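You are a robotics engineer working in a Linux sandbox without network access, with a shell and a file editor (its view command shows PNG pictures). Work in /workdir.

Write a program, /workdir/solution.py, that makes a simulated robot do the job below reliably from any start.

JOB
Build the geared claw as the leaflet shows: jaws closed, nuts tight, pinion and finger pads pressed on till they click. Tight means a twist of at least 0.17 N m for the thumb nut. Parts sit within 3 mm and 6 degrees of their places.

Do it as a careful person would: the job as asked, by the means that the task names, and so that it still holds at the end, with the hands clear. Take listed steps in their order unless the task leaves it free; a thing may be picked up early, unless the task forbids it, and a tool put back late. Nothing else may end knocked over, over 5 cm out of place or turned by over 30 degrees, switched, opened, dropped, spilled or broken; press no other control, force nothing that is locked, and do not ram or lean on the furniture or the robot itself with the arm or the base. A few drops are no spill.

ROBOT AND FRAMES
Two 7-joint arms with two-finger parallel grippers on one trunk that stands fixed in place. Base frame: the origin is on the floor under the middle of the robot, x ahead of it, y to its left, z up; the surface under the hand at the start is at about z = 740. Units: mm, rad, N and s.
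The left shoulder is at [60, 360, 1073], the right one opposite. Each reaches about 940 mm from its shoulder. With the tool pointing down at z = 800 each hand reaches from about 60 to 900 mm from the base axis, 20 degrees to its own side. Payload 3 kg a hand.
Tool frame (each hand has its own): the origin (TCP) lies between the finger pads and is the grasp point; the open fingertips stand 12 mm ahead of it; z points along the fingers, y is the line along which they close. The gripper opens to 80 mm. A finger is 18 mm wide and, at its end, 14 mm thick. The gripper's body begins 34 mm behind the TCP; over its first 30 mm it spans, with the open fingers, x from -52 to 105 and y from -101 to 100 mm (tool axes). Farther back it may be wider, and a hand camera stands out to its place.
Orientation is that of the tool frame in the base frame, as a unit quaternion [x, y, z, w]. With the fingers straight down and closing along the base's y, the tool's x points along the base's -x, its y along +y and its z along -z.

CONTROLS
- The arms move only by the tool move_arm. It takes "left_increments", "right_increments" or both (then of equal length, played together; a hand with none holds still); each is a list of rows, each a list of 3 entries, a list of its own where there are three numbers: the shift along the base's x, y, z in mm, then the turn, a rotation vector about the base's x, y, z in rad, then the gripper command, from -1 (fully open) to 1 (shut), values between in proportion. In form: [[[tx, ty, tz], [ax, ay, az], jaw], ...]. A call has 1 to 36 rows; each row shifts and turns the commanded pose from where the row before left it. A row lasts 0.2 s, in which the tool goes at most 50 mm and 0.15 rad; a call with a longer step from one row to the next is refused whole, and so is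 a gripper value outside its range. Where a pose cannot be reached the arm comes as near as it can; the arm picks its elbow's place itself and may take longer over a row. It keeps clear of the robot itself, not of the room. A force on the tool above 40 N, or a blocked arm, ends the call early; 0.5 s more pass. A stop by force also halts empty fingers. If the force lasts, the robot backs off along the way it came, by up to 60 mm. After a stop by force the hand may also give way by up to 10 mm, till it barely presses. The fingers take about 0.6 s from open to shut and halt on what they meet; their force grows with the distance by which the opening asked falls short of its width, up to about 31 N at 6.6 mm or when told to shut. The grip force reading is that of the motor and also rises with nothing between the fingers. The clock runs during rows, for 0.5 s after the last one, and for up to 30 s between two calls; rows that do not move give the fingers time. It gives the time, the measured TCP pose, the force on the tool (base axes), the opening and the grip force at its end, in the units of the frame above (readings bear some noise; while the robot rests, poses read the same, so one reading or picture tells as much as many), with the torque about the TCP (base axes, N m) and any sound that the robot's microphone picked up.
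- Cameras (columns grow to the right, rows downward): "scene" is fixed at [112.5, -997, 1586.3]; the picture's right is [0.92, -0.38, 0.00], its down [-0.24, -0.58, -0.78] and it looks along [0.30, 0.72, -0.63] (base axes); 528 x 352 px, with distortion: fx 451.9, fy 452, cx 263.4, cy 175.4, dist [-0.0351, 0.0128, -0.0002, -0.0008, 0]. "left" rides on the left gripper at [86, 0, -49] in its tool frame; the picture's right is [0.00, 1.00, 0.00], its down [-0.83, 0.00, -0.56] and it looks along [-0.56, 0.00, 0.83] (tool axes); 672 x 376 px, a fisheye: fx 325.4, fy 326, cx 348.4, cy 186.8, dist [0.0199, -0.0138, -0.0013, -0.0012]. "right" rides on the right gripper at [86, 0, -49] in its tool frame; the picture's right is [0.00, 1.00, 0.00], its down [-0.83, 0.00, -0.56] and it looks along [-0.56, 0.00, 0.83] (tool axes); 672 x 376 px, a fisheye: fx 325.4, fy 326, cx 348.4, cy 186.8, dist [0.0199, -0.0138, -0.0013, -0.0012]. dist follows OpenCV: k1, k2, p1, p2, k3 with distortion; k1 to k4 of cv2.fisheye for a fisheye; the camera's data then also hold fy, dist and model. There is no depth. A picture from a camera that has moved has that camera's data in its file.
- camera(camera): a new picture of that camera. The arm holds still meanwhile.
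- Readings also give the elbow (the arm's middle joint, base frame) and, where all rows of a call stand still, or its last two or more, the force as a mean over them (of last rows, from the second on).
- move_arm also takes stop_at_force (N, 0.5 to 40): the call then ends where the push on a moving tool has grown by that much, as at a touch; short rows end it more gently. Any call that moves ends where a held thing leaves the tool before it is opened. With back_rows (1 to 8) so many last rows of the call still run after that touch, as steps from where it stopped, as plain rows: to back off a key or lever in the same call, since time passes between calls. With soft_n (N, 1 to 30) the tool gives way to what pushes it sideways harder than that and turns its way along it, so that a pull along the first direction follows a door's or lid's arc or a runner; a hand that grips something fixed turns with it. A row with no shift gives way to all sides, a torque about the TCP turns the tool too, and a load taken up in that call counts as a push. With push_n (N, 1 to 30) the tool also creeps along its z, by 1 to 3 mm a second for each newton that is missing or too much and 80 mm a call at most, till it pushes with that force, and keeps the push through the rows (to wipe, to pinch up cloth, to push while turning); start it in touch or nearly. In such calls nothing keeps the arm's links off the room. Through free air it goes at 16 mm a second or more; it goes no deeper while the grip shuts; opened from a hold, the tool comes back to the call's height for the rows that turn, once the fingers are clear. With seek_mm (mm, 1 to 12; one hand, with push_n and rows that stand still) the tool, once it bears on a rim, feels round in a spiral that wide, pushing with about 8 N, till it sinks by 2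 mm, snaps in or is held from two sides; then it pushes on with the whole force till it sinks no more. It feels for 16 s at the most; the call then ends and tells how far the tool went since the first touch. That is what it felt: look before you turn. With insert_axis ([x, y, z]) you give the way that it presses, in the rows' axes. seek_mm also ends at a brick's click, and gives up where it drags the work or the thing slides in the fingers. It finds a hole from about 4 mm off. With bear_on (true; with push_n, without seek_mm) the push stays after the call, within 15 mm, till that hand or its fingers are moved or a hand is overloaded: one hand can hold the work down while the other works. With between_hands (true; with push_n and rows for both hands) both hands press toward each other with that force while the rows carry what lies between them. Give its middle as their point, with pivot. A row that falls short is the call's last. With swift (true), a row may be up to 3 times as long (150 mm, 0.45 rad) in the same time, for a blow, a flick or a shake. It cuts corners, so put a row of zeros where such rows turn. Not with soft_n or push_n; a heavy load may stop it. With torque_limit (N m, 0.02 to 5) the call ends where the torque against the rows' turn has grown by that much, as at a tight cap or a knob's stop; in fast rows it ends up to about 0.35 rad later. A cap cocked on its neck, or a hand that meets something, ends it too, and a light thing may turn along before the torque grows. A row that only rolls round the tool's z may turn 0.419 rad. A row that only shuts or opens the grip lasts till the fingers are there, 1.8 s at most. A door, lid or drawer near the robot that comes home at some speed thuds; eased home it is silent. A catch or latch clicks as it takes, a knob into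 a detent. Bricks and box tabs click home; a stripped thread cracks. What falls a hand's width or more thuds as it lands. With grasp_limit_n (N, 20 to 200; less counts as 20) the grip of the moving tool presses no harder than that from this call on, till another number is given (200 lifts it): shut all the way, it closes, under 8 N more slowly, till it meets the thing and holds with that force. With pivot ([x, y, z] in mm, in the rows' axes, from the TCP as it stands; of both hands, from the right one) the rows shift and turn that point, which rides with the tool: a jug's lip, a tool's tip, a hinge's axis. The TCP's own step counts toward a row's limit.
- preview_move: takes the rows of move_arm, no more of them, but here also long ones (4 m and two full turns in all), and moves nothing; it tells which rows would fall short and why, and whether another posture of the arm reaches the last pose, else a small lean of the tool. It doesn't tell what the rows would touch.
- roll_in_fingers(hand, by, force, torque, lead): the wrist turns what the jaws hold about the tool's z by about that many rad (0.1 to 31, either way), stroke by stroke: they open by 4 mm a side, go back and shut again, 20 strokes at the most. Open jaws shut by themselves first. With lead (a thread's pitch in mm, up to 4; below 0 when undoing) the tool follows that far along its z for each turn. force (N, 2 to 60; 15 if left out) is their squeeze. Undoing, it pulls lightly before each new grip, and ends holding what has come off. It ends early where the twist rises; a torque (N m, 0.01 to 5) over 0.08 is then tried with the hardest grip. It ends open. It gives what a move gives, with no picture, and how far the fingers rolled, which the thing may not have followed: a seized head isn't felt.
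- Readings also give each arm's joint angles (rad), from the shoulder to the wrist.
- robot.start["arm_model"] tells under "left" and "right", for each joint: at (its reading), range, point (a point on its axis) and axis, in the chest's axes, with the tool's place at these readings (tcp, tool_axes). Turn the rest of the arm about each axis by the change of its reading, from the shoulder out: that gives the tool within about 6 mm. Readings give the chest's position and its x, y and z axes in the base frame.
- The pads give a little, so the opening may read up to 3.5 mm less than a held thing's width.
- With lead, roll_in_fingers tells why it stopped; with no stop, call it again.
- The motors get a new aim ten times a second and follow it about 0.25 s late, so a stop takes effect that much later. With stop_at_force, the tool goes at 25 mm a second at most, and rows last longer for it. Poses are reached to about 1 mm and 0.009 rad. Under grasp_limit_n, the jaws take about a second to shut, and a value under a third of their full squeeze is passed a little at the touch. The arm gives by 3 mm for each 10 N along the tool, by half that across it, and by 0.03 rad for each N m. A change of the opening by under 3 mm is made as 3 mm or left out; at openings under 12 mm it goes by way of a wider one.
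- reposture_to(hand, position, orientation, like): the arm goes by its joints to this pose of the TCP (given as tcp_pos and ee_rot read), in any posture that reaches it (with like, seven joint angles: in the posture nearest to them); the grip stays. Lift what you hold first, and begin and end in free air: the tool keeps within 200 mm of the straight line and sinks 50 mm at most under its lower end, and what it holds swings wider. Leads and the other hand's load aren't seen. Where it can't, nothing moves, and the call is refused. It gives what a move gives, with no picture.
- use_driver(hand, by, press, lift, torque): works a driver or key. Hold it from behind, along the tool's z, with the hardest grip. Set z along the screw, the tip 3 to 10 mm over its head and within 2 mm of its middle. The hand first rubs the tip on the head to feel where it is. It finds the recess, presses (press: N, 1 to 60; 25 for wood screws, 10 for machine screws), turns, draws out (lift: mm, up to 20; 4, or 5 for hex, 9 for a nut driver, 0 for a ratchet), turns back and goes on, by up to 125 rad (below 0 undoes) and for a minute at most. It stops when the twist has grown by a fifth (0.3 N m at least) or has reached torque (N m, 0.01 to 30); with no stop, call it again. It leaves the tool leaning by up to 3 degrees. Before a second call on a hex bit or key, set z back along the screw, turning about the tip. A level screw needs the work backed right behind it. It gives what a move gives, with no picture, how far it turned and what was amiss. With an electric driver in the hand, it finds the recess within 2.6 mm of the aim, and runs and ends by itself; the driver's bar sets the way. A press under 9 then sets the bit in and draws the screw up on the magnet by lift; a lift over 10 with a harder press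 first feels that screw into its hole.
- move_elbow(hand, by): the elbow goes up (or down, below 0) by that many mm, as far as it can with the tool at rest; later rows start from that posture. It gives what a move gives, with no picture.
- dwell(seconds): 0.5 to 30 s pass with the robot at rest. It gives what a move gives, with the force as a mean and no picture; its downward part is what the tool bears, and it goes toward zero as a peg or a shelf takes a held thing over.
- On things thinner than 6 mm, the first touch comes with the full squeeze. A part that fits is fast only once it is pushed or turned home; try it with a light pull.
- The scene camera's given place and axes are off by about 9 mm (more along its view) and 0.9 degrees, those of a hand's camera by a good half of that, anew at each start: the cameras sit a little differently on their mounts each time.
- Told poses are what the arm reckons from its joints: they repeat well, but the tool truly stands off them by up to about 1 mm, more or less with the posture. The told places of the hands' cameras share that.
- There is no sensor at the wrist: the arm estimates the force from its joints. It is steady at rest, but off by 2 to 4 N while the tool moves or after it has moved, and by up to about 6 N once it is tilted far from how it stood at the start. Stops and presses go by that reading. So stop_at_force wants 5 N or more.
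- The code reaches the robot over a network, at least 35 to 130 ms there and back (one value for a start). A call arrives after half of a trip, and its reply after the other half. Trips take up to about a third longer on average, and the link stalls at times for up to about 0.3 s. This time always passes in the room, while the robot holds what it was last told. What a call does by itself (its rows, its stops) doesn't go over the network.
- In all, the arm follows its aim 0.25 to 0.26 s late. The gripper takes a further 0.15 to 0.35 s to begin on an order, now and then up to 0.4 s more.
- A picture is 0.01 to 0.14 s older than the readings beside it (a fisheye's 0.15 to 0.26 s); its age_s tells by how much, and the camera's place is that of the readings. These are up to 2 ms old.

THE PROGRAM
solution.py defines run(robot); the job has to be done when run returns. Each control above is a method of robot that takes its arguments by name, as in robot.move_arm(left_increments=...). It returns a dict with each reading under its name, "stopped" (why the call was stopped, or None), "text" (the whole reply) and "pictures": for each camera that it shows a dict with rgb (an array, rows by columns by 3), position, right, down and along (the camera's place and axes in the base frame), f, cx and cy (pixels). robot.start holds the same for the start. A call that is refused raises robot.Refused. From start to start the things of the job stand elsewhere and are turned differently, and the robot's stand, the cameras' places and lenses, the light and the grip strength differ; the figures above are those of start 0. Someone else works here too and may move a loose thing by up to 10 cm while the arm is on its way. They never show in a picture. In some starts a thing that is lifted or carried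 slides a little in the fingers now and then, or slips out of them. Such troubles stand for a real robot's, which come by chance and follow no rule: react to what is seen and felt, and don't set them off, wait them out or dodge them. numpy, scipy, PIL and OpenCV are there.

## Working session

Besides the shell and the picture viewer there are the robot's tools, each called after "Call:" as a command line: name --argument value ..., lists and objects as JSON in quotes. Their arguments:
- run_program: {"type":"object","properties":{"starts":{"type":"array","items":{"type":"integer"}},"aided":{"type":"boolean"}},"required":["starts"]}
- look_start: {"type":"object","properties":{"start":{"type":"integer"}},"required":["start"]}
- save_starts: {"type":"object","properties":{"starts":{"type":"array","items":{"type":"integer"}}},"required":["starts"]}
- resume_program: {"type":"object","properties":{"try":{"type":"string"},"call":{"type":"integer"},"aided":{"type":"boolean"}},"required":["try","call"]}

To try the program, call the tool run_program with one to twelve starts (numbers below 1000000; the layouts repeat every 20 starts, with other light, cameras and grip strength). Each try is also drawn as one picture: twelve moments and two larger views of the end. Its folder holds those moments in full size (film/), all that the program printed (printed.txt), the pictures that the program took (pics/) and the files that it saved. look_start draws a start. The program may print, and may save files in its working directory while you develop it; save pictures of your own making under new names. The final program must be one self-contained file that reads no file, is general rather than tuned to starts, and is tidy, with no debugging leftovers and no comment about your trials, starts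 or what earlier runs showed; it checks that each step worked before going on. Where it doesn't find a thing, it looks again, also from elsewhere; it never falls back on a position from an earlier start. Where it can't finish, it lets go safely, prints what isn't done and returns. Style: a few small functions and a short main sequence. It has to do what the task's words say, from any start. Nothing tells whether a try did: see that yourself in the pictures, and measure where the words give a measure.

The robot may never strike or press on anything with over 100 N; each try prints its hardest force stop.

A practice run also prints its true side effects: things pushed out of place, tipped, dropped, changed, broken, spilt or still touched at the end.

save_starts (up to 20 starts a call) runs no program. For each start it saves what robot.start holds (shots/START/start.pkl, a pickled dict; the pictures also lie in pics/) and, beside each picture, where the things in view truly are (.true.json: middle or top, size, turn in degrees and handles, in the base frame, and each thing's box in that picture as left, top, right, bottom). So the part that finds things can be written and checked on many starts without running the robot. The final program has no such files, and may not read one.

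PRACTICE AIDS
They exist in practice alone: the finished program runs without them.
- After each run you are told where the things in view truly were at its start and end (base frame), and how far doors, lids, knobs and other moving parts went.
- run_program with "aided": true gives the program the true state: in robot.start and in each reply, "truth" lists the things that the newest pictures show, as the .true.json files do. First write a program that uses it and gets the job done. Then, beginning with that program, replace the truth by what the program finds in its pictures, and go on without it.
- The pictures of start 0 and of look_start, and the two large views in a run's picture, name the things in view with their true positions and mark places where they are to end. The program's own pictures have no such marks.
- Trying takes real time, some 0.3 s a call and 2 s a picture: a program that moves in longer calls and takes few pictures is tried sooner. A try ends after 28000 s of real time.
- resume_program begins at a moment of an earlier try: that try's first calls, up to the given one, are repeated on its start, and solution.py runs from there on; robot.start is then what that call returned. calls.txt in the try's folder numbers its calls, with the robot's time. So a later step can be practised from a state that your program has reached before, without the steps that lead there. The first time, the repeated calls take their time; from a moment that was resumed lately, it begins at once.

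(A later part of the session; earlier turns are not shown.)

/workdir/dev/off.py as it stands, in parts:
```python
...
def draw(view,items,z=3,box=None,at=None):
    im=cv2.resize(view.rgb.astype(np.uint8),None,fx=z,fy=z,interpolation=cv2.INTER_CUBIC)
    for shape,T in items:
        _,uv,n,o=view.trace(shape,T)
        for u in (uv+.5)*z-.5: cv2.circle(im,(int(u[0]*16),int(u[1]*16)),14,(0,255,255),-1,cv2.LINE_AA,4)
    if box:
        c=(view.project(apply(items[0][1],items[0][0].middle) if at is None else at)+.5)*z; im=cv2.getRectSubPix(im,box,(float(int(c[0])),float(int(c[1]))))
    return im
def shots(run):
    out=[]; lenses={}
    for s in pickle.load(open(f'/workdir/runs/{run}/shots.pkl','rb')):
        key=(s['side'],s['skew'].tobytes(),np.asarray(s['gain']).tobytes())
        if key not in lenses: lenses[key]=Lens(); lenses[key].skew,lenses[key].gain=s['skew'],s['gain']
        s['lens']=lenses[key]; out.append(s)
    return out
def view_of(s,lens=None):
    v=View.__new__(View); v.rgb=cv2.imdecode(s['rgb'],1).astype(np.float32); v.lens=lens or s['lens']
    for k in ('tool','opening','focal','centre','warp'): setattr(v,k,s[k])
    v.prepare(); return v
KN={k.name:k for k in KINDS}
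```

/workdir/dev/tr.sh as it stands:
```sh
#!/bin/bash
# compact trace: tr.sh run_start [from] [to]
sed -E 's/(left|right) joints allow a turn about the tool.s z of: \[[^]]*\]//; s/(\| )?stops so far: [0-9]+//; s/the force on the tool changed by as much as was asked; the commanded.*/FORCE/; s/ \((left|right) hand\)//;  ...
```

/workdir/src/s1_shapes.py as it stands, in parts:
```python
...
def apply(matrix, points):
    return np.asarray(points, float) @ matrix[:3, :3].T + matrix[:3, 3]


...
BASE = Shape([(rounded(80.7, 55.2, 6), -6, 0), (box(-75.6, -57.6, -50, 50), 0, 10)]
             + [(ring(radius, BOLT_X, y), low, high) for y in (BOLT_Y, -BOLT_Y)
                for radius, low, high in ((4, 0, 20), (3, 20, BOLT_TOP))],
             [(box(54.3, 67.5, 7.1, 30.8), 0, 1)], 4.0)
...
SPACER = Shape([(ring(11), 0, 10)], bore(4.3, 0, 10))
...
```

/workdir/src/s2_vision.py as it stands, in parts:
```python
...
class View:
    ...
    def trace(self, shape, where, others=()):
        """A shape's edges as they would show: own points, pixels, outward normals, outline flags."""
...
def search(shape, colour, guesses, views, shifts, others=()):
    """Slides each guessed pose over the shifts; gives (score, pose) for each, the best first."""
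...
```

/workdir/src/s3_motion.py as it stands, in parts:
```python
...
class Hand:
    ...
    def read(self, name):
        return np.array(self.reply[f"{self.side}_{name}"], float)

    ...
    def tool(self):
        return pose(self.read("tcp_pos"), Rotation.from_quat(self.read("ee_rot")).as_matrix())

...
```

Call:
run_program --starts '[42,43,44,50,54,49]' --aided true

```text
start 42: the program ran to its end; ended at 1014 s after 335 calls; force stops 0; side effects: none; picture: runs/016_start42/film.png
truly, at the start (base frame, mm): micro servo middle [495.0, 149.0, 770.0], turned -101.0 degrees; bridge plate middle [355.0, -190.0, 765.0], turned -90.0 degrees; red jaw middle [496.0, 220.0, 771.0], turned -90.0 degrees; nylon spacer middle [403.0, 276.0, 759.0], turned 69.0 degrees; green jaw middle [496.0, -160.0, 771.0], turned -90.0 degrees; nylon spacer middle [524.0, 272.0, 759.0], turned 3.0 degrees; white pinion middle [325.0, -70.0, 764.0], turned -21.0 degrees; thumb nut middle [610.0, -144.0, 751.0], turned -179.0 degrees; finger pad middle [460.0, 145.0, 761.0], turned 90.0 degrees; thumb nut middle [441.0, -232.0, 760.0], turned -175.0 degrees; finger pad middle [390.0, 145.0, 761.0], turned 90.0 degrees; claw base middle [470.0, 30.0, 786.0], turned -90.0 degrees; claw project board middle [440.0, 30.0, 751.0], turned -90.0 degrees; geared claw leaflet middle [769.0, -26.0, 873.0], turned -101.0 degrees; purple t-shirt middle [918.0, -300.0, 1085.0], its own corners (two of the hem, then the upper outer ends) [[969.0, -311.0, 1052.0], [963.0, -274.0, 1051.0], [891.0, -241.0, 1051.0], [924.0, -411.0, 1057.0]], the middle of its top edge [870.0, -313.0, 1051.0], 17% lying open
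truly, at the end (base frame, mm): micro servo middle [532.0, 49.0, 778.0], turned -89.0 degrees; bridge plate middle [490.0, 30.0, 801.0], turned -90.0 degrees; red jaw middle [456.0, 53.0, 798.0], turned -89.0 degrees; green jaw middle [456.0, 5.0, 798.0], turned -89.0 degrees; white pinion middle [325.0, -70.0, 764.0], turned -21.0 degrees; thumb nut middle [308.0, 34.0, 760.0], turned 157.0 degrees; finger pad middle [460.0, 145.0, 761.0], turned 90.0 degrees; thumb nut middle [490.0, 54.0, 811.0], turned 100.0 degrees; finger pad middle [390.0, 145.0, 761.0], turned 90.0 degrees
right thumb nut: the thumb nut is not where it was
right thumb nut: the right hand was stopped: stopped in row 4 (right hand): the held thing left the tool; the commanded pose is now the measured one
right thumb nut: the right hand was stopped: stopped in row 5 (right hand): the held thing left the tool; the commanded pose is now the measured one
Not finished: the right thumb nut could not be fitted. Not fitted: right thumb nut, pinion, red finger pad, green finger pad.

start 43: the program ran to its end; ended at 1106 s after 337 calls; force stops 0; side effects: none; picture: runs/016_start43/film.png
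truly, at the start (base frame, mm): micro servo middle [781.0, 12.0, 770.0], turned 90.0 degrees; bridge plate middle [555.0, -240.0, 765.0], turned -90.0 degrees; red jaw middle [696.0, 170.0, 771.0], turned -90.0 degrees; nylon spacer middle [457.0, -9.0, 745.0], turned 39.0 degrees; green jaw middle [696.0, -210.0, 771.0], turned -90.0 degrees; nylon spacer middle [554.0, 320.0, 745.0], turned 172.0 degrees; white pinion middle [740.0, -130.0, 764.0], turned -90.0 degrees; thumb nut middle [466.0, -146.0, 752.0], turned -94.0 degrees; finger pad middle [660.0, 95.0, 761.0], turned 90.0 degrees; thumb nut middle [470.0, -207.0, 750.0], turned -96.0 degrees; finger pad middle [696.0, 101.0, 761.0], turned -167.0 degrees; claw base middle [670.0, -20.0, 786.0], turned -90.0 degrees; claw project board middle [640.0, -20.0, 751.0], turned -90.0 degrees
truly, at the end (base frame, mm): micro servo middle [731.0, -1.0, 778.0], turned -89.0 degrees; bridge plate middle [689.0, -19.0, 801.0], turned -89.0 degrees; red jaw middle [655.0, 4.0, 798.0], turned -90.0 degrees; green jaw middle [655.0, -43.0, 798.0], turned -91.0 degrees; white pinion middle [740.0, -130.0, 764.0], turned -90.0 degrees; thumb nut middle [466.0, -146.0, 752.0], turned -94.0 degrees; finger pad middle [660.0, 95.0, 761.0], turned 90.0 degrees; thumb nut middle [689.0, 4.0, 811.0], turned 101.0 degrees; finger pad middle [696.0, 101.0, 761.0], turned -167.0 degrees
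right thumb nut: the thumb nut is not where it was
right thumb nut: the thumb nut is not where it was
right thumb nut: the thumb nut is not where it was
Not finished: the right thumb nut could not be fitted. Not fitted: right thumb nut, pinion, red finger pad, green finger pad.

start 44: the program ran to its end; ended at 1531 s after 465 calls; force stops 0; side effects: none; picture: runs/016_start44/film.png
truly, at the start (base frame, mm): micro servo middle [584.0, -42.0, 770.0], turned 92.0 degrees; bridge plate middle [355.0, -240.0, 765.0], turned -90.0 degrees; red jaw middle [496.0, 170.0, 771.0], turned -90.0 degrees; nylon spacer middle [598.0, 168.0, 759.0], turned -162.0 degrees; green jaw middle [496.0, -210.0, 771.0], turned -90.0 degrees; nylon spacer middle [390.0, 173.0, 759.0], turned -134.0 degrees; white pinion middle [334.0, 13.0, 764.0], turned -147.0 degrees; thumb nut middle [397.0, -192.0, 760.0], turned 3.0 degrees; finger pad middle [507.0, 81.0, 761.0], turned -49.0 degrees; thumb nut middle [246.0, 166.0, 746.0], turned 131.0 degrees; finger pad middle [402.0, 120.0, 761.0], turned 29.0 degrees; geared claw leaflet middle [767.0, -52.0, 873.0], turned -96.0 degrees; claw base middle [470.0, -20.0, 786.0], turned -90.0 degrees; claw project board middle [440.0, -20.0, 751.0], turned -90.0 degrees; purple t-shirt middle [918.0, -350.0, 1085.0], its own corners (two of the hem, then the upper outer ends) [[969.0, -361.0, 1052.0], [963.0, -324.0, 1051.0], [891.0, -291.0, 1051.0], [924.0, -461.0, 1057.0]], the middle of its top edge [870.0, -363.0, 1051.0], 17% lying open
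truly, at the end (base frame, mm): micro servo middle [532.0, 0.0, 778.0], turned -89.0 degrees; bridge plate middle [489.0, -20.0, 801.0], turned -89.0 degrees; red jaw middle [455.0, 4.0, 798.0], turned -90.0 degrees; green jaw middle [456.0, -44.0, 798.0], turned -90.0 degrees; white pinion middle [532.0, 5.0, 798.0], turned -148.0 degrees; thumb nut middle [489.0, 4.0, 811.0], turned 41.0 degrees; finger pad middle [403.0, -11.0, 805.0], turned -49.0 degrees; thumb nut middle [490.0, -44.0, 811.0], turned 54.0 degrees; finger pad middle [404.0, -29.0, 805.0], turned 58.0 degrees
right thumb nut: the fingers met something beside the thumb nut
red finger pad: the finger pad has moved
The claw is built.

start 50: the program ran to its end; ended at 771 s after 253 calls; force stops 0; side effects: none; picture: runs/016_start50/film.png
truly, at the start (base frame, mm): micro servo middle [617.0, 65.0, 770.0], turned -143.0 degrees; bridge plate middle [405.0, -290.0, 765.0], turned -90.0 degrees; red jaw middle [546.0, 120.0, 771.0], turned -90.0 degrees; nylon spacer middle [343.0, 16.0, 759.0], turned 14.0 degrees; green jaw middle [546.0, -260.0, 771.0], turned -90.0 degrees; nylon spacer middle [346.0, 57.0, 759.0], turned 67.0 degrees; white pinion middle [376.0, -109.0, 764.0], turned 89.0 degrees; thumb nut middle [316.0, -334.0, 746.0], turned 44.0 degrees; finger pad middle [633.0, -103.0, 761.0], turned 77.0 degrees; thumb nut middle [678.0, -162.0, 746.0], turned -162.0 degrees; finger pad middle [440.0, 45.0, 761.0], turned 90.0 degrees; claw base middle [520.0, -70.0, 786.0], turned -90.0 degrees; geared claw leaflet middle [789.0, -101.0, 873.0], turned -87.0 degrees; claw project board middle [490.0, -70.0, 751.0], turned -90.0 degrees; purple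 t-shirt middle [968.0, -400.0, 1085.0], its own corners (two of the hem, then the upper outer ends) [[1019.0, -411.0, 1052.0], [1013.0, -374.0, 1051.0], [941.0, -341.0, 1051.0], [974.0, -512.0, 1057.0]], the middle of its top edge [919.0, -413.0, 1051.0], 17% lying open
truly, at the end (base frame, mm): micro servo middle [582.0, -50.0, 778.0], turned -90.0 degrees; bridge plate middle [405.0, -290.0, 765.0], turned -90.0 degrees; red jaw middle [505.0, -44.0, 798.0], turned -91.0 degrees; green jaw middle [505.0, -97.0, 800.0], turned -85.0 degrees; white pinion middle [376.0, -109.0, 764.0], turned 89.0 degrees; thumb nut middle [316.0, -334.0, 746.0], turned 44.0 degrees; finger pad middle [633.0, -103.0, 761.0], turned 77.0 degrees; thumb nut middle [678.0, -162.0, 746.0], turned -162.0 degrees; finger pad middle [440.0, 45.0, 761.0], turned 90.0 degrees
green jaw: it does not sit right
green jaw: the green jaw is not where it was
green jaw: the green jaw is not where it was
Not finished: the green jaw could not be fitted. Not fitted: green jaw, bridge, left thumb nut, right thumb nut, pinion, red finger pad, green finger pad.

start 54: the program ran to its end; ended at 628 s after 226 calls; force stops 0; side effects: none; picture: runs/016_start54/film.png
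truly, at the start (base frame, mm): micro servo middle [401.0, 125.0, 770.0], turned -170.0 degrees; bridge plate middle [355.0, -240.0, 765.0], turned -90.0 degrees; red jaw middle [496.0, 170.0, 771.0], turned -90.0 degrees; nylon spacer middle [405.0, 181.0, 759.0], turned -142.0 degrees; green jaw middle [496.0, -210.0, 771.0], turned -90.0 degrees; nylon spacer middle [292.0, 298.0, 752.0], turned 149.0 degrees; white pinion middle [511.0, -115.0, 764.0], turned -98.0 degrees; thumb nut middle [629.0, -170.0, 746.0], turned 112.0 degrees; finger pad middle [396.0, 92.0, 761.0], turned -134.0 degrees; thumb nut middle [313.0, -86.0, 760.0], turned -79.0 degrees; finger pad middle [504.0, 74.0, 761.0], turned 125.0 degrees; claw base middle [470.0, -20.0, 786.0], turned -90.0 degrees; orange t-shirt middle [912.0, 401.0, 1085.0], its own corners (two of the hem, then the upper outer ends) [[885.0, 443.0, 1051.0], [922.0, 404.0, 1051.0], [888.0, 292.0, 1051.0], [878.0, 370.0, 1051.0]], the middle of its top edge [897.0, 379.0, 1120.0], 16% lying open; claw project board middle [440.0, -20.0, 751.0], turned -90.0 degrees; geared claw leaflet middle [765.0, -74.0, 873.0], turned -94.0 degrees; purple t-shirt middle [918.0, -350.0, 1085.0], its own corners (two of the hem, then the upper outer ends) [[969.0, -361.0, 1052.0], [963.0, -324.0, 1051.0], [891.0, -291.0, 1051.0], [924.0, -461.0, 1057.0]], the middle of its top edge [870.0, -363.0, 1051.0], 17% lying open
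truly, at the end (base frame, mm): micro servo middle [531.0, -2.0, 778.0], turned -90.0 degrees; bridge plate middle [355.0, -240.0, 765.0], turned -90.0 degrees; red jaw middle [496.0, 170.0, 771.0], turned -90.0 degrees; nylon spacer middle [489.0, 3.0, 783.0], turned -112.0 degrees; green jaw middle [496.0, -210.0, 771.0], turned -90.0 degrees; nylon spacer middle [489.0, -45.0, 783.0], turned 80.0 degrees; white pinion middle [511.0, -115.0, 764.0], turned -98.0 degrees; thumb nut middle [629.0, -170.0, 746.0], turned 112.0 degrees; finger pad middle [396.0, 92.0, 761.0], turned -134.0 degrees; thumb nut middle [313.0, -86.0, 760.0], turned -79.0 degrees; finger pad middle [504.0, 74.0, 761.0], turned 125.0 degrees
right spacer: it has slid too far in the fingers
right spacer: the spacer is not where it was
right spacer: the spacer is not where it was
Not finished: the right spacer could not be fitted. Not fitted: right spacer, red jaw, green jaw, bridge, left thumb nut, right thumb nut, pinion, red finger pad, green finger pad.

start 49: the program ran to its end; ended at 1152 s after 339 calls; force stops 0; side effects: none; picture: runs/016_start49/film.png
truly, at the start (base frame, mm): micro servo middle [551.0, 128.0, 770.0], turned 159.0 degrees; bridge plate middle [355.0, -190.0, 765.0], turned -90.0 degrees; red jaw middle [496.0, 220.0, 771.0], turned -90.0 degrees; nylon spacer middle [261.0, 138.0, 745.0], turned -46.0 degrees; green jaw middle [496.0, -160.0, 771.0], turned -90.0 degrees; nylon spacer middle [305.0, 105.0, 759.0], turned -86.0 degrees; white pinion middle [325.0, -6.0, 764.0], turned 158.0 degrees; thumb nut middle [345.0, -94.0, 760.0], turned 49.0 degrees; finger pad middle [408.0, 174.0, 761.0], turned -129.0 degrees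; thumb nut middle [614.0, 132.0, 752.0], turned 87.0 degrees; finger pad middle [492.0, 129.0, 761.0], turned 59.0 degrees; claw base middle [470.0, 30.0, 786.0], turned -90.0 degrees; geared claw leaflet middle [739.0, 30.0, 873.0], turned -90.0 degrees; claw project board middle [440.0, 30.0, 751.0], turned -90.0 degrees
truly, at the end (base frame, mm): micro servo middle [535.0, 49.0, 778.0], turned -91.0 degrees; bridge plate middle [492.0, 30.0, 801.0], turned -89.0 degrees; red jaw middle [459.0, 53.0, 798.0], turned -88.0 degrees; green jaw middle [459.0, 6.0, 798.0], turned -90.0 degrees; white pinion middle [327.0, -6.0, 764.0], turned 158.0 degrees; thumb nut middle [493.0, 6.0, 811.0], turned 25.0 degrees; finger pad middle [410.0, 174.0, 761.0], turned -129.0 degrees; thumb nut middle [493.0, 54.0, 811.0], turned -136.0 degrees; finger pad middle [494.0, 129.0, 761.0], turned 59.0 degrees
servo: the left hand was stopped: stopped in row 6 (left hand): the held thing left the tool; the commanded pose is now the measured one
Not finished: the jaws do not close. Not fitted: pinion, red finger pad, green finger pad.
```

```bash
cd /workdir; tail -qn1 runs/016_*/trace.txt; echo; dev/tr.sh 016_start54 280 700; echo; dev/tr.sh 016_start50 480 800
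```

```text
[1014] cpu 259.783749505 maxrss 256
[1106] cpu 393.514703728 maxrss 260
[1530] cpu 176.021948453 maxrss 267
[1152] cpu 189.601106872 maxrss 256
[771] cpu 531.241946978 maxrss 256
[628] cpu 262.308368123 maxrss 259

[292] #119 reposture_to r {} [313.7,-1.6,927.1] F [-1.4,-0.1,0.0] w 79.6
[301] examine 2 views (308.5,1.5,753.7|y-0.0,l0.0) q0.82
[301] make_plan right seats=True pick(308.5,1.5,766.2|[30. -0. 0.]) e0.50 place(487.9,-45.0,790.1|[90. -0. 0.]) e0.11 grip[-0. 0. 7.5] lean>0
[317] pick_up refit [-0.13 0.23 0.56] w21.1 held[ 0.57 0. 12.71]
[320] check_load d[ 2.24 0.44 -1.67] rot[0.08 1.2 0.06] m0.65
[320] follow_claw (468.8,-21.0,777.4|y0.5,l0.0) ser(60.4,18.6,-16.0|y0.2,l0.0)
[320] TROUBLE it has slid too far in the fingers
[357] #151 reposture_to l {} [433.6,-20.3,926.5] F [0.7,0.0,0.7] w 79.7
[373] survey red(529.3,170.1,762.3|y-0.1,l0.0) gre(529.2,-210.3,761.7|y0.2,l0.0) pin(510.5,-115.5,753.6|y22.4,l0.0) bri(355.8,-240.6,761.2|y179.8,l7.1) thu(312.4,-86.5,753.5|y-0.0,l0.0) thu(628.4,-170.6,752.9|y-0.0,l180.0) spa(202.0,187.3,767.7|y0.6,
[373] ===== right spacer 1 call 159
[434] TROUBLE the spacer is not where it was
[484] survey red(529.3,170.1,762.1|y-0.1,l0.0) gre(529.1,-210.3,761.4|y0.1,l0.0) pin(510.3,-115.4,753.3|y22.5,l0.0) bri(354.5,-240.0,761.8|y0.2,l0.0) thu(312.3,-86.4,753.1|y0.0,l0.0) thu(628.4,-170.6,752.7|y-0.0,l180.0) spa(644.8,-255.4,754.7|y174.2,
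[484] ===== right spacer 2 call 191
[541] TROUBLE the spacer is not where it was
[592] survey red(529.8,169.9,760.4|y-0.2,l0.0) gre(529.2,-210.5,761.8|y0.0,l0.0) pin(510.6,-115.6,753.7|y22.5,l0.0) bri(354.5,-240.6,761.8|y179.9,l0.0) thu(312.6,-86.6,753.1|y-0.0,l0.0) thu(628.9,-170.7,752.3|y-0.0,l180.0) spa(235.6,136.1,745.7|y-1.1
[592] TROUBLE the right spacer could not be fitted
[628] cpu 262.308368123 maxrss 259

[524] TROUBLE the green jaw is not where it was
[591] survey gre(537.7,-94.2,802.9|y25.6,l171.1) pin(376.1,-109.6,753.9|y-60.4,l7.5) bri(405.0,-291.3,760.7|y-0.2,l0.0) thu(572.3,-680.4,735.3|y177.7,l64.9) thu(676.7,-162.7,754.5|y-0.0,l180.0) fin(439.4,43.6,755.5|y80.5,l7.6) fin(631.7,-103.6,754.2|
[591] ===== green jaw 2 call 216
[665] TROUBLE the green jaw is not where it was
[722] #244 reposture_to l {} [575.4,34.0,936.1] F [0.8,0.1,0.4] w 80.1
[734] survey gre(538.3,-94.5,802.2|y26.0,l170.2) pin(375.2,-108.8,755.0|y-0.7,l0.0) bri(405.5,-291.0,762.1|y-0.0,l7.4) thu(315.8,-335.2,738.7|y-0.0,l0.0) thu(675.6,-163.0,754.9|y0.0,l180.0) fin(438.7,44.9,754.9|y80.8,l7.6) fin(631.3,-103.6,754.0|y-0.
[734] TROUBLE the green jaw could not be fitted
[771] cpu 531.241946978 maxrss 256
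```

```bash
cd /workdir; W=200 dev/tr.sh 016_start54 320 345; grep -A12 -E "^1(2[5-9]|3[0-9]) " runs/016_start54/joints.txt | head -14 | cut -c1-60,140-220;  echo; W=220 dev/tr.sh 016_start50 370 480; cat > /tmp/b.py <<'EOF'
exec(open('/workdir/dev/off.py').read())
S=[s for s in shots('016_start54') if s['step']=='right spacer']
ims=[]
for s in S[:5]:
    v=view_of(s); print(s['tag'],s['clock'],v.tool[:3,3],[(t['centre'],t['tilt']) for t in s['truth'] if 'spacer' in t['name']], s['load'] and s['load'][1][:3,3])
    if s['load']: ims.append(draw(v,[(SPACER,v.tool@s['load'][1]),(BASE,s['base'])],3,(700,600)))
S=[s for s in shots('016_start50') if s['step']=='green jaw']
for s in S[:7]:
    v=view_of(s); print(s['tag'],s['clock'],v.tool[:3,3],[(t['centre'],t['tilt'],t['yaw']) for t in s['truth'] if 'jaw' in t['name']], s['load'] and s['load'][1][:3,3])
    if s['tag']=='look_at_claw': ims.append(draw(v,[],3,(700,600),at=np.array([530,-80,800.])))
cv2.imwrite('v/a.png',np.hstack(ims)[...,::-1])
EOF
python3 /tmp/b.py
```

```text
[320] check_load d[ 2.24 0.44 -1.67] rot[0.08 1.2 0.06] m0.65
[320] follow_claw (468.8,-21.0,777.4|y0.5,l0.0) ser(60.4,18.6,-16.0|y0.2,l0.0)
[320] TROUBLE it has slid too far in the fingers
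125 309.8 move_arm r [307.8, 0.2, 798.6] [0.548, 0.307, 0.34
127 311.2 move_arm r [308.6, 2.2, 792.5] [0.567, 0.33, 0.33,
128 313.2 move_arm r [308.9, 2.0, 767.0] [0.614, 0.41, 0.262
129 314.9 move_arm r [308.9, 1.7, 766.6] [0.614, 0.41, 0.262
130 316.9 move_arm r [308.2, 1.8, 864.2] [0.428, 0.098, 0.52
131 320.3 move_arm r [488.0, -44.5, 841.4] [0.159, 0.382, 0.]
133 321.6 move_arm r [488.0, -44.9, 864.4] [0.134, 0.326, 0.5]
134 323.3 move_arm r [487.9, -44.7, 864.5] [0.138, 0.328, 0..4]
135 324.4 move_arm r [487.9, -44.7, 864.5] [0.138, 0.328, 0..3]
136 325.6 move_arm l [430.5, 440.3, 1249.5] [-0.482, -0.564,3]
137 330.6 move_arm r [434.4, -20.9, 907.1] [0.382, 0.141, 0.]
139 334.9 move_arm r [558.9, -104.7, 935.5] [0.089, 0.234, 0.5]
141 339.2 move_arm r [457.3, -211.4, 976.0] [0.035, -0.241, ]
143 342.3 move_arm r [369.4, -261.1, 993.2] [0.03, -0.387, 0]

[370] goal (508.4,-101.4,800.9|[14. 1. 0.]) at (508.4,-101.4,833.8|[14. 1. 0.])
[373] #153 r {'saf': 7} [508.5,-101.3,813.0] F [0.4,1.4,-1.1] w 15.0 stopped in row 9: FORCE
[374] #154 r {'saf': 7} [508.3,-101.6,813.0] F [0.3,1.7,-1.6] w 15.0 stopped in row 3: FORCE
[386] #155 r {'push_n': 12,'seek_mm': 4} [506.9,-102.9,803.8] F [0.1,1.0,-0.2] w 15.0 the right tool went since the first touch: [-1.5,-1.5,-8.8] | stopped in row 3: it sank and bears again,or is held from two sides; the
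[398] follow_claw (519.9,-70.0,777.1|y0.4,l0.0) ser(61.1,19.0,-16.0|y-1.4,l0.0) red(18.3,24.4,10.0|y-2.0,l0.0)
[398] misfit inf
[398] TROUBLE it does not sit right
[449] survey gre(538.4,-94.9,802.0|y26.8,l169.9) pin(376.3,-110.6,755.0|y-0.3,l0.0) bri(405.4,-291.5,760.7|y-0.0,l0.0) thu(676.5,-162.8,755.4|y-0.0,l180.0) thu(563.5,-674.8,750.9|y173.9,l51.5) fin(439.6,44.7,754.8|y75.4,
[449] ===== green jaw 1 call 184
examine 225.0 [242.3 285.4 864.1] [([489.0, 3.0, 783.0], 0), ([292.0, 298.0, 752.0], 55)] None
examine 231.6 [277.6 242.8 864.2] [([489.0, 3.0, 783.0], 0), ([292.0, 298.0, 752.0], 55)] None
examine 238.4 [232.3 298.9 864.6] [([489.0, 3.0, 783.0], 0), ([292.0, 298.0, 752.0], 55)] None
examine 247.8 [332.2 257.1 864.4] [([489.0, 3.0, 783.0], 0), ([292.0, 298.0, 752.0], 55)] None
pick_up 262.7 [291.5 306.3 786.3] [([489.0, 3.0, 783.0], 0), ([292.0, 298.0, 752.0], 55)] None
examine 342.1 [ 574.  -212.5  865.6] [([507.0, -45.0, 798.0], 0, -92.0), ([546.0, -260.0, 771.0], 0, -90.0)] None
examine 346.9 [ 509.9 -238.8  865.6] [([507.0, -45.0, 798.0], 0, -92.0), ([546.0, -260.0, 771.0], 0, -90.0)] None
pick_up 357.9 [ 547.1 -265.7  806.3] [([507.0, -45.0, 798.0], 0, -92.0), ([546.0, -260.0, 771.0], 0, -90.0)] None
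put_on 368.2 [ 508.  -101.4  843.5] [([507.0, -45.0, 798.0], 0, -92.0), ([507.0, -95.0, 839.0], 0, -90.0)] [-32.7    0.03  14.22]
look_at_claw 393.6 [520.4 -35.3 863.6] [([505.0, -44.0, 798.0], 1, -91.0), ([505.0, -97.0, 800.0], 10, -85.0)] None
look_at_claw 398.1 [512.4 -98.5 864.2] [([505.0, -44.0, 798.0], 1, -91.0), ([505.0, -97.0, 800.0], 10, -85.0)] None
look_from 408.4 [485.4 -69.8 905.4] [([505.0, -44.0, 798.0], 1, -91.0), ([505.0, -97.0, 800.0], 10, -85.0)] None
```

View /workdir/v/a.png

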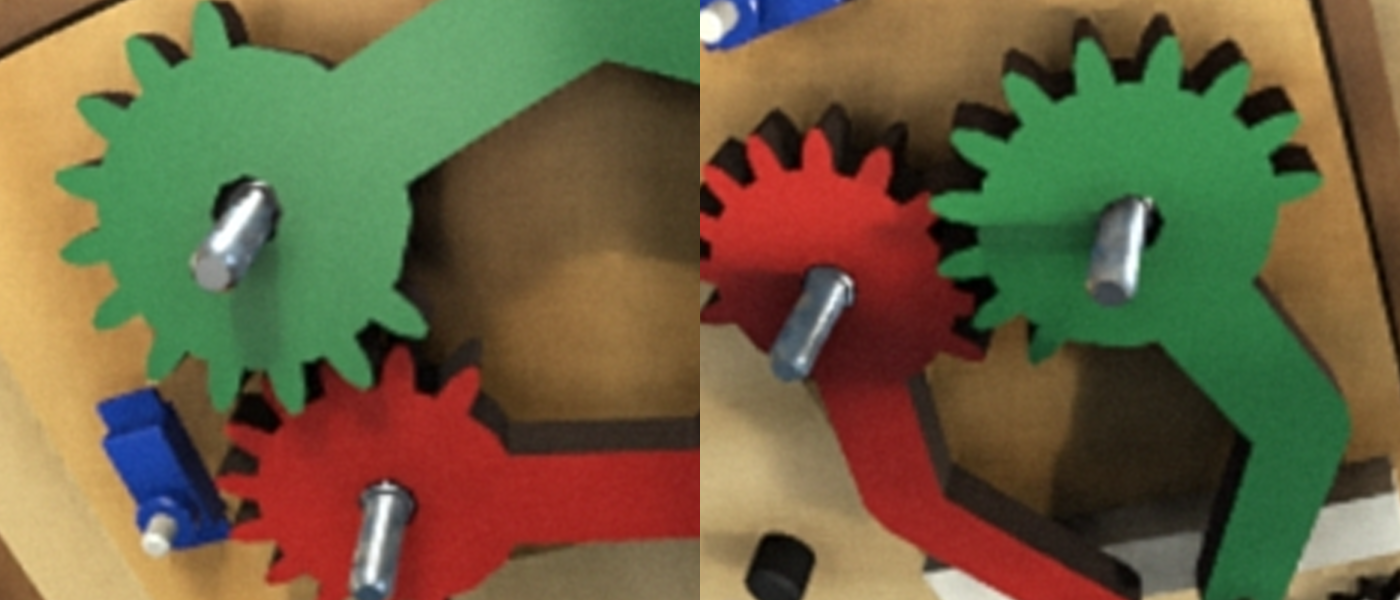

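```bash
cd /workdir; cat > dev/stuck.py <<'EOF'
import sys,re,glob
for f in sorted(sum((glob.glob(f'runs/{p}*/trace.txt') for p in sys.argv[1:]),[])):
    out=''; step=None; goal=None
    for l in open(f):
        m=re.search(r'===== (.*) \d call',l)
        if m: step=''.join(w[:2] for w in m[1].split()); goal=None
        m=re.search(r'goal \(([-\d.]+),([-\d.]+),([-\d.]+)',l)
        if m: goal=list(map(float,m.groups())); out+=f' {step}:'
        m=re.search(r"#\d+ move_arm \w (\{.+\}) \[([-\d.]+), ([-\d.]+), ([-\d.]+)\]",l)
        if m and goal:
            h=float(m[4])-goal[2]
            out+=('S' if 'seek' in m[1] else 'P' if 'push' in m[1] else '')+f'{h:.0f}'+('!' if 'snap' in l else '')+','
        if 'misfit' in l: out+='m'+l.split()[2][:3]; goal=None
        if 'TROUBLE' in l: out+='T'; goal=None
    print(f.split('/')[1],out)
EOF
python3 dev/stuck.py 014 015 016
```

```text
014_start0  se:-0,m0.8 lesp:1,m0.6 risp:1,1,m0.6 reja:11,1,m0.6 grja:10,10,S1,m0.4TTTT
014_start1  se:16,-0,m0.9 lesp:20,-0,m0.5 risp:20,0,m0.4 reja:1,m0.6 grja:10,10,S-0,m0.7TTTT
014_start3 TTTT
014_start6  se:15,15,S-1,m0.9 lesp:0,m0.4 risp:1,1,m0.7T reja:2,2,S2,S1,m0.2 grja:10,10,S-0,m0.6TTTT
014_start7  se:1,1,m1.3 lesp:1,1,m0.7T risp:21,1,1,m0.6 reja:1,m0.8 grja:10,1,m0.3 br:1,1,m0.4 lethnu: lethnu:-0,m0.7 rithnu: rithnu:-1,m0.7T pi:5,5,P-0!,m0.4 refipa:9,9,P-0!,T refipa:13,P13,S13,P13,TTT
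015_start0  se:-0,m1.1 lesp:1,1,m0.4 risp:1,1,m0.4 reja:10,10,S-0,m0.7 grja:10,10,S1,m0.4 br:0,
015_start10  se:15,-0,m1.5 lesp:0,m0.8 risp:1,1,m0.6 reja:10,0,m0.5 grja:11,11,S0,m0.3 br:0,m0.3
015_start11  se:16,16,S0,m1.0 lesp:0,m0.5 risp:21,1,m0.7 reja:10,1,m0.6 grja:10,10,S1,m0.9 br:0,m0.7 lethnu: lethnu:-1,m0.8 rithnu: rithnu:6,5,S-1,m0.4 pi:2,P1,P0!,m0.8 refipa:1,P-1!,m1.1T grfipa:10,10,P0!,m0.8
015_start14  se:-0,m1.1 lesp:21,1,1,m0.5 risp:0,m0.3 reja:0,m0.3 grja:1,m0.6 br:0,m0.6
015_start18  se:0,m0.5 lesp:22,21,S0,m0.7 risp:1,m0.5 reja:1,1,m0.4 grja:0,m0.6 br:0,
015_start2  se:17,17,S0,m0.8 lesp:-1,m0.7 risp:21,1,1,m0.7 reja:10,0,m0.3 grja:7,7,S-0,m0.8 br:0,m0.4T
015_start3  se:-0,m1.0 lesp:1,m0.6 risp:1,m0.6 reja:10,1,m0.7 grja:10,0,m1.1 br:1,
015_start4  se:0,m0.9 lesp:1,m0.5 risp:21,21,S1,m0.5 reja:0,m0.3 grja:10,10,S-0,m0.5 br:1,1,
015_start9  se:16,16,S-1,m1.0 lesp:21,1,1,m0.3 risp:-0,m0.6 reja:10,1,1,m0.7 grja:10,8,S-0,m0.5 br:0,m0.9
016_start42  se:-0,m0.9 lesp:1,m0.6 risp:21,1,1,m0.6 reja:11,10,S0,m0.3 grja:11,10,S0,m0.8 br:0,m0.6 lethnu: lethnu:-1,m0.6TTTT
016_start43  se:0,m0.6 lesp:21,1,m1.2 risp:0,m0.4 reja:10,0,m0.8 grja:11,11,S1,m0.6 br:-0,m0.8 lethnu: lethnu:-1,m0.5TTTT
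016_start44  se:14,14,S-2,m0.8 lesp:21,2,2,m1.0 risp:1,1,m0.7 reja:11,10,S0,m0.6 grja:11,10,S3,m0.8 br:1,0,m0.8 lethnu: lethnu:6,-1,m0.5T rithnu: rithnu:-1,m0.5 pi:2,P1,P-0!,m1.3T refipa:1,P-0!,m1.2 grfipa:0,P-1!,m1.2
016_start49 T se:-0,m1.6 lesp:21,1,m0.5 risp:20,0,m0.4 reja:1,1,m0.5 grja:0,m0.5 br:0,m0.4 lethnu: lethnu:-1,m0.3 rithnu: rithnu:-1,m0.5T
016_start50  se:-0,m1.2 lesp:41,41,S2,m0.7 risp:20,0,m1.6 reja:11,10,S1,m0.8 grja:12,12,S3,minfTTTT
016_start54  se:-0,m0.8 lesp:21,21,S1,m0.8TTTT
```

```bash
cd /workdir; cat > /tmp/b.py <<'EOF'
exec(open('/workdir/dev/off.py').read())
for run in sorted(glob.glob('runs/01[456]*/shots.pkl')):
  S=[s for s in shots(run.split('/')[1]) if s['tag']=='put_on' and s['load']]
  o=''
  for s in S:
    k=KN[s['load'][0]]; T=s['tool']@s['load'][1]; c=apply(T,k.shape.middle); t=min(s['truth'],key=lambda t:np.linalg.norm(c-t['centre']))
    d=(t['centre']-c)@s['tool'][:3,:3]
    if np.linalg.norm(d)>2 or 2<t['tilt']<178: o+=f"\n   {s['step']} {d.round(1)} tilt {t['tilt']}"
  print(run[5:16],len(S),o)
EOF
python3 /tmp/b.py; W=230 dev/tr.sh 016_start42 600 1000
```

```text
014_start0/ 5 
014_start1/ 5 
014_start3/ 0 
014_start6/ 6 
   red jaw [-0.3  0.1  3.5] tilt 8
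   red jaw [0.2 0.1 3.1] tilt 4
014_start7/ 12 
015_start11 12 
   green finger pad [-0.6 -0.1 -2. ] tilt 0
016_start42 7 
016_start43 7 
016_start44 11 
   servo [0.8 0.1 1.9] tilt 1
   green jaw [-0.1  0.1 -2.3] tilt 0
016_start49 8 
016_start50 5 
016_start54 3 
[632] #201 roll_in_fingers r {'by': 31,'lead': 1,'torque': 0.3,'force': 15} [490.0,52.4,821.3] F [-1.6,2.5,0.7] w 35.5 fingers rolled: 4.328 | strokes: 5 | stopped: the twist at the wrist rose to the torque asked for
[644] follow_claw (471.6,29.5,778.1|y0.2,l0.0) ser(60.7,18.7,-16.0|y0.1,l0.0) red(18.7,23.9,10.0|y1.0,l0.0) gre(18.9,-23.9,10.0|y1.3,l0.0)
[644] misfit 0.64
[644] ===== right thumb nut 0 call 207
[677] TROUBLE the thumb nut is not where it was
[733] survey pin(325.3,-69.9,753.9|y9.0,l0.0) thu(615.2,-145.0,756.1|y179.7,l131.6) fin(459.5,145.9,753.9|y0.0,l0.0) fin(389.5,145.8,754.6|y-0.0,l0.0) leaflet(672.5,-13.0,739.8|y-11.2,l27.0) cpu62
[733] ===== right thumb nut 1 call 239
[792] examine 4 views (605.9,-144.6,745.0|y179.9,l38.4) q0.52 cpu12
[792] make_plan right seats=False pick(614.7,-144.6,756.0|[-0. -7. -0.]) e0.46 place(312.1,30.6,769.1|[ -0. -33. 0.]) e0.80 grip[4. 0. 4.] lean>12
[811] pick_up refit [-0.1 -0.03 -0.4 ] w23.9 held[10. 0. 9.57]
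[828] #261 reposture_to r {} [312.5,30.8,927.5] F [-0.6,1.2,-1.0] w 80.0
[839] examine 2 views (308.2,29.7,753.5|y0.0,l0.0) q0.77
[844] #267 reposture_to r {} [361.6,30.1,927.0] F [-1.6,1.4,-0.7] w 80.0
[844] make_plan right seats=True pick(308.2,29.7,769.0|[150. 0. -0.]) e0.40 place(490.3,5.6,819.6|[90. -0. 0.]) e0.04 grip[0. 0. 7.] lean>0
[855] #274 r {} [307.6,30.1,838.5] F [-3.5,1.7,-0.8] w 0.0 stopped in row 4: the held thing left the tool; the commanded pose is now the measured one
[855] TROUBLE the right hand was stopped: stopped in row 4: the held thing left the tool; the commanded pose is now the measured one
[906] survey pin(325.4,-70.1,754.0|y8.9,l0.0) thu(309.4,33.2,753.5|y0.0,l0.0) fin(459.6,145.9,754.1|y0.0,l0.0) fin(389.7,145.9,754.1|y0.0,l0.0) leaflet(672.5,-13.0,739.8|y-11.2,l27.0) cpu17
[906] ===== right thumb nut 2 call 297
[936] examine 2 views (309.9,32.9,753.8|y-0.0,l0.0) q0.79
[936] make_plan right seats=True pick(309.9,32.9,769.3|[45. -0. 0.]) e0.40 place(490.3,5.6,819.6|[75. -0. 0.]) e0.07 grip[0. 0. 7.] lean>0
[951] #309 r {} [309.7,32.7,857.7] F [-1.3,2.5,-1.4] w 0.0 stopped in row 5: the held thing left the tool; the commanded pose is now the measured one
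[951] TROUBLE the right hand was stopped: stopped in row 5: the held thing left the tool; the commanded pose is now the measured one
[1000] survey pin(325.3,-70.0,753.2|y9.1,l0.0) thu(308.0,34.6,753.3|y0.0,l0.0) fin(459.5,145.8,753.6|y-0.0,l0.0) fin(389.6,145.8,753.9|y0.0,l0.0) leaflet(672.5,-13.0,739.8|y-11.2,l27.0)
[1000] TROUBLE the right thumb nut could not be fitted
```

```bash
cd /workdir; grep -E "^(26[89]|27[0-6]|30[3-9]|31[01]) " runs/016_start42/joints.txt | sed -E 's/\[[^]]*\] \[[^]]*\] ([0-9.]+ \[)/\1/2' | cut -c1-200; grep -E "^(27[2-5]|30[7-9])\b" runs/016_start42/calls.txt | cut -c1-600; W=230 dev/tr.sh 016_start49 80 160;  cat > /tmp/b.py <<'EOF'
exec(open('/workdir/dev/off.py').read())
S=[s for s in shots('016_start42') if s['step']=='right thumb nut' and s['tag']!='look_from']
ims=[]
for s in S:
    v=view_of(s); t=[t for t in s['truth'] if 'nut' in t['name'] and t['centre'][2]<790]; print(s['tag'],s['clock'],v.tool[:3,3],[(t['centre'],t['tilt']) for t in t])
    if t: ims.append(draw(v,[],3,(300,300),at=np.array(t[0]['centre'],float)))
ims+=[0*ims[0]]*18
cv2.imwrite('v/a.png',np.vstack([np.hstack(ims[i:i+5]) for i in (0,5,10)])[...,::-1])
EOF
python3 /tmp/b.py
```

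```text
269 848.3 move_arm r [308.1, 29.6, 801.3] [0.97, 0.314, 0.028, 2.513, -0.033, 0.312, -1.592] [157.8, -213.1, 1348.1] 33.6 [-0.1, 2.4, 0.2]
271 849.9 move_arm r [308.1, 29.4, 795.0] [0.972, 0.333, 0.026, 2.51, -0.035, 0.297, -1.581] [160.0, -208.9, 1345.0] 33.6 [-1.3, 2.2, 0.0]
272 852.0 move_arm r [308.2, 30.2, 768.5] [0.969, 0.415, 0.028, 2.484, -0.044, 0.25, -1.581] [173.0, -190.9, 1328.9] 33.6 [-1.9, 0.9, -0.5]
273 853.8 move_arm r [308.2, 30.2, 768.4] [0.969, 0.415, 0.028, 2.484, -0.044, 0.248, -1.581] [173.0, -190.9, 1328.9] 22.4 [-1.9, 0.9, -0.5]
274 855.0 move_arm r [307.6, 30.1, 838.5] [0.939, 0.209, 0.061, 2.524, -0.031, 0.414, -1.59] [142.0, -239.0, 1365.2] 0.0 [-3.5, 1.7, -0.8]
275 856.4 move_arm r [307.7, 29.8, 865.0] [0.93, 0.136, 0.072, 2.525, -0.019, 0.485, -1.6] [130.0, -257.0, 1374.9] 0.0 [-1.7, 2.2, 0.5]
276 857.7 move_arm l [430.1, 440.6, 1249.7] [0.408, -0.63, -0.435, 2.143, -0.251, 1.581, 0.051] [-41.0, 441.9, 1372.0] 79.6 [0.2, 0.2, 0.2]
304 943.7 move_arm r [309.9, 32.5, 802.0] [1.251, 0.328, -0.211, 2.499, 0.211, 0.325, 0.065] [132.0, -196.1, 1345.9] 33.2 [-2.4, 1.7, 0.0]
306 945.3 move_arm r [309.8, 32.6, 795.6] [1.243, 0.347, -0.201, 2.494, 0.22, 0.311, 0.058] [135.0, -192.1, 1343.1] 33.2 [-2.1, 1.6, 0.7]
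307 947.4 move_arm r [310.2, 33.7, 770.4] [1.206, 0.424, -0.159, 2.464, 0.255, 0.274, 0.03] [144.9, -174.0, 1328.2] 33.2 [-1.9, 1.8, 0.6]
308 949.2 move_arm r [310.0, 33.2, 770.3] [1.208, 0.422, -0.159, 2.466, 0.258, 0.272, 0.035] [144.9, -174.0, 1328.2] 23.8 [-1.7, 1.4, -0.1]
309 950.7 move_arm r [309.7, 32.7, 857.7] [1.274, 0.169, -0.258, 2.512, 0.101, 0.475, 0.152] [119.0, -240.1, 1371.1] 0.0 [-1.3, 2.5, -1.4]
310 951.9 move_arm r [309.8, 32.5, 865.2] [1.276, 0.148, -0.26, 2.512, 0.089, 0.496, 0.161] [116.8, -246.0, 1374.1] 0.0 [-2.1, 2.1, -0.7]
311 953.2 move_arm l [430.3, 440.1, 1250.4] [0.237, -0.59, -0.321, 2.145, -0.173, 1.562, -0.028] [-41.9, 410.9, 1378.9] 79.6 [-0.4, -0.2, -0.4]
272 852.0 s move_arm
273 853.8 s move_arm
274 855.0 s move_arm
275 856.4 s move_arm
307 947.4 s move_arm
308 949.2 s move_arm
309 950.7 s move_arm
[90] calibrate left 9 (470.3,29.9,778.4|y0.1,l0.0) [ 0.46 2.83 -1.06] m0.70
[90] survey red(529.2,219.9,762.6|y0.0,l0.0) gre(530.0,-160.3,762.2|y0.1,l0.0) ser(550.7,128.3,753.8|y-112.3,l0.0) pin(325.2,-6.2,754.4|y7.9,l0.0) bri(355.2,-190.2,762.3|y0.1,l0.0) thu(345.1,-94.2,754.1|y0.0,l0.0) thu(607.9,132.6,
[90] ===== servo 0 call 43
[129] examine 2 views (550.7,127.8,753.6|y-110.8,l0.0) q0.56
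[129] make_plan left seats=True pick(550.7,127.8,786.1|[159. 0. 0.]) e0.90 place(531.2,49.0,794.9|[-90. 0. 0.]) e0.08 grip[0. 0. 9.5] lean>0
[145] #54 l {} [550.6,128.1,866.0] F [-0.3,-0.5,-0.8] w 0.0 stopped in row 6: the held thing left the tool; the commanded pose is now the measured one
[145] TROUBLE the left hand was stopped: stopped in row 6: the held thing left the tool; the commanded pose is now the measured one
[151] #58 reposture_to l {} [550.4,128.2,927.2] F [-1.6,-0.3,0.0] w 0.0
examine 648.9 [ 563.4 -472.   864.2] [([610.0, -144.0, 750.0], 38)]
examine 653.8 [ 531.9 -547.5  865.5] [([610.0, -144.0, 750.0], 38)]
examine 663.4 [ 498.  -425.8  864.6] [([610.0, -144.0, 750.0], 38)]
examine 676.7 [ 578.2 -501.6  865.9] [([610.0, -144.0, 750.0], 38)]
examine 771.5 [609.7 -92.7 865.3] [([610.0, -144.0, 750.0], 38)]
examine 775.9 [ 550.  -145.5  864.9] [([610.0, -144.0, 750.0], 38)]
examine 782.2 [ 581.1 -196.1  865.5] [([610.0, -144.0, 750.0], 38)]
examine 791.7 [581.  -94.3 865.4] [([610.0, -144.0, 750.0], 38)]
pick_up 802.8 [ 614.4 -144.2  788.5] [([610.0, -144.0, 750.0], 38)]
examine 833.9 [310.4  83.8 864.2] [([308.0, 30.0, 760.0], 0)]
examine 838.8 [361.4  30.3 864.8] [([308.0, 30.0, 760.0], 0)]
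pick_up 848.3 [308.1  29.6 801.3] [([308.0, 30.0, 760.0], 0)]
examine 931.1 [309.   86.7 865.5] [([309.0, 33.0, 760.0], 0)]
examine 935.6 [362.   33.3 865.8] [([309.0, 33.0, 760.0], 0)]
pick_up 943.7 [309.9  32.5 802. ] [([309.0, 33.0, 760.0], 0)]
```

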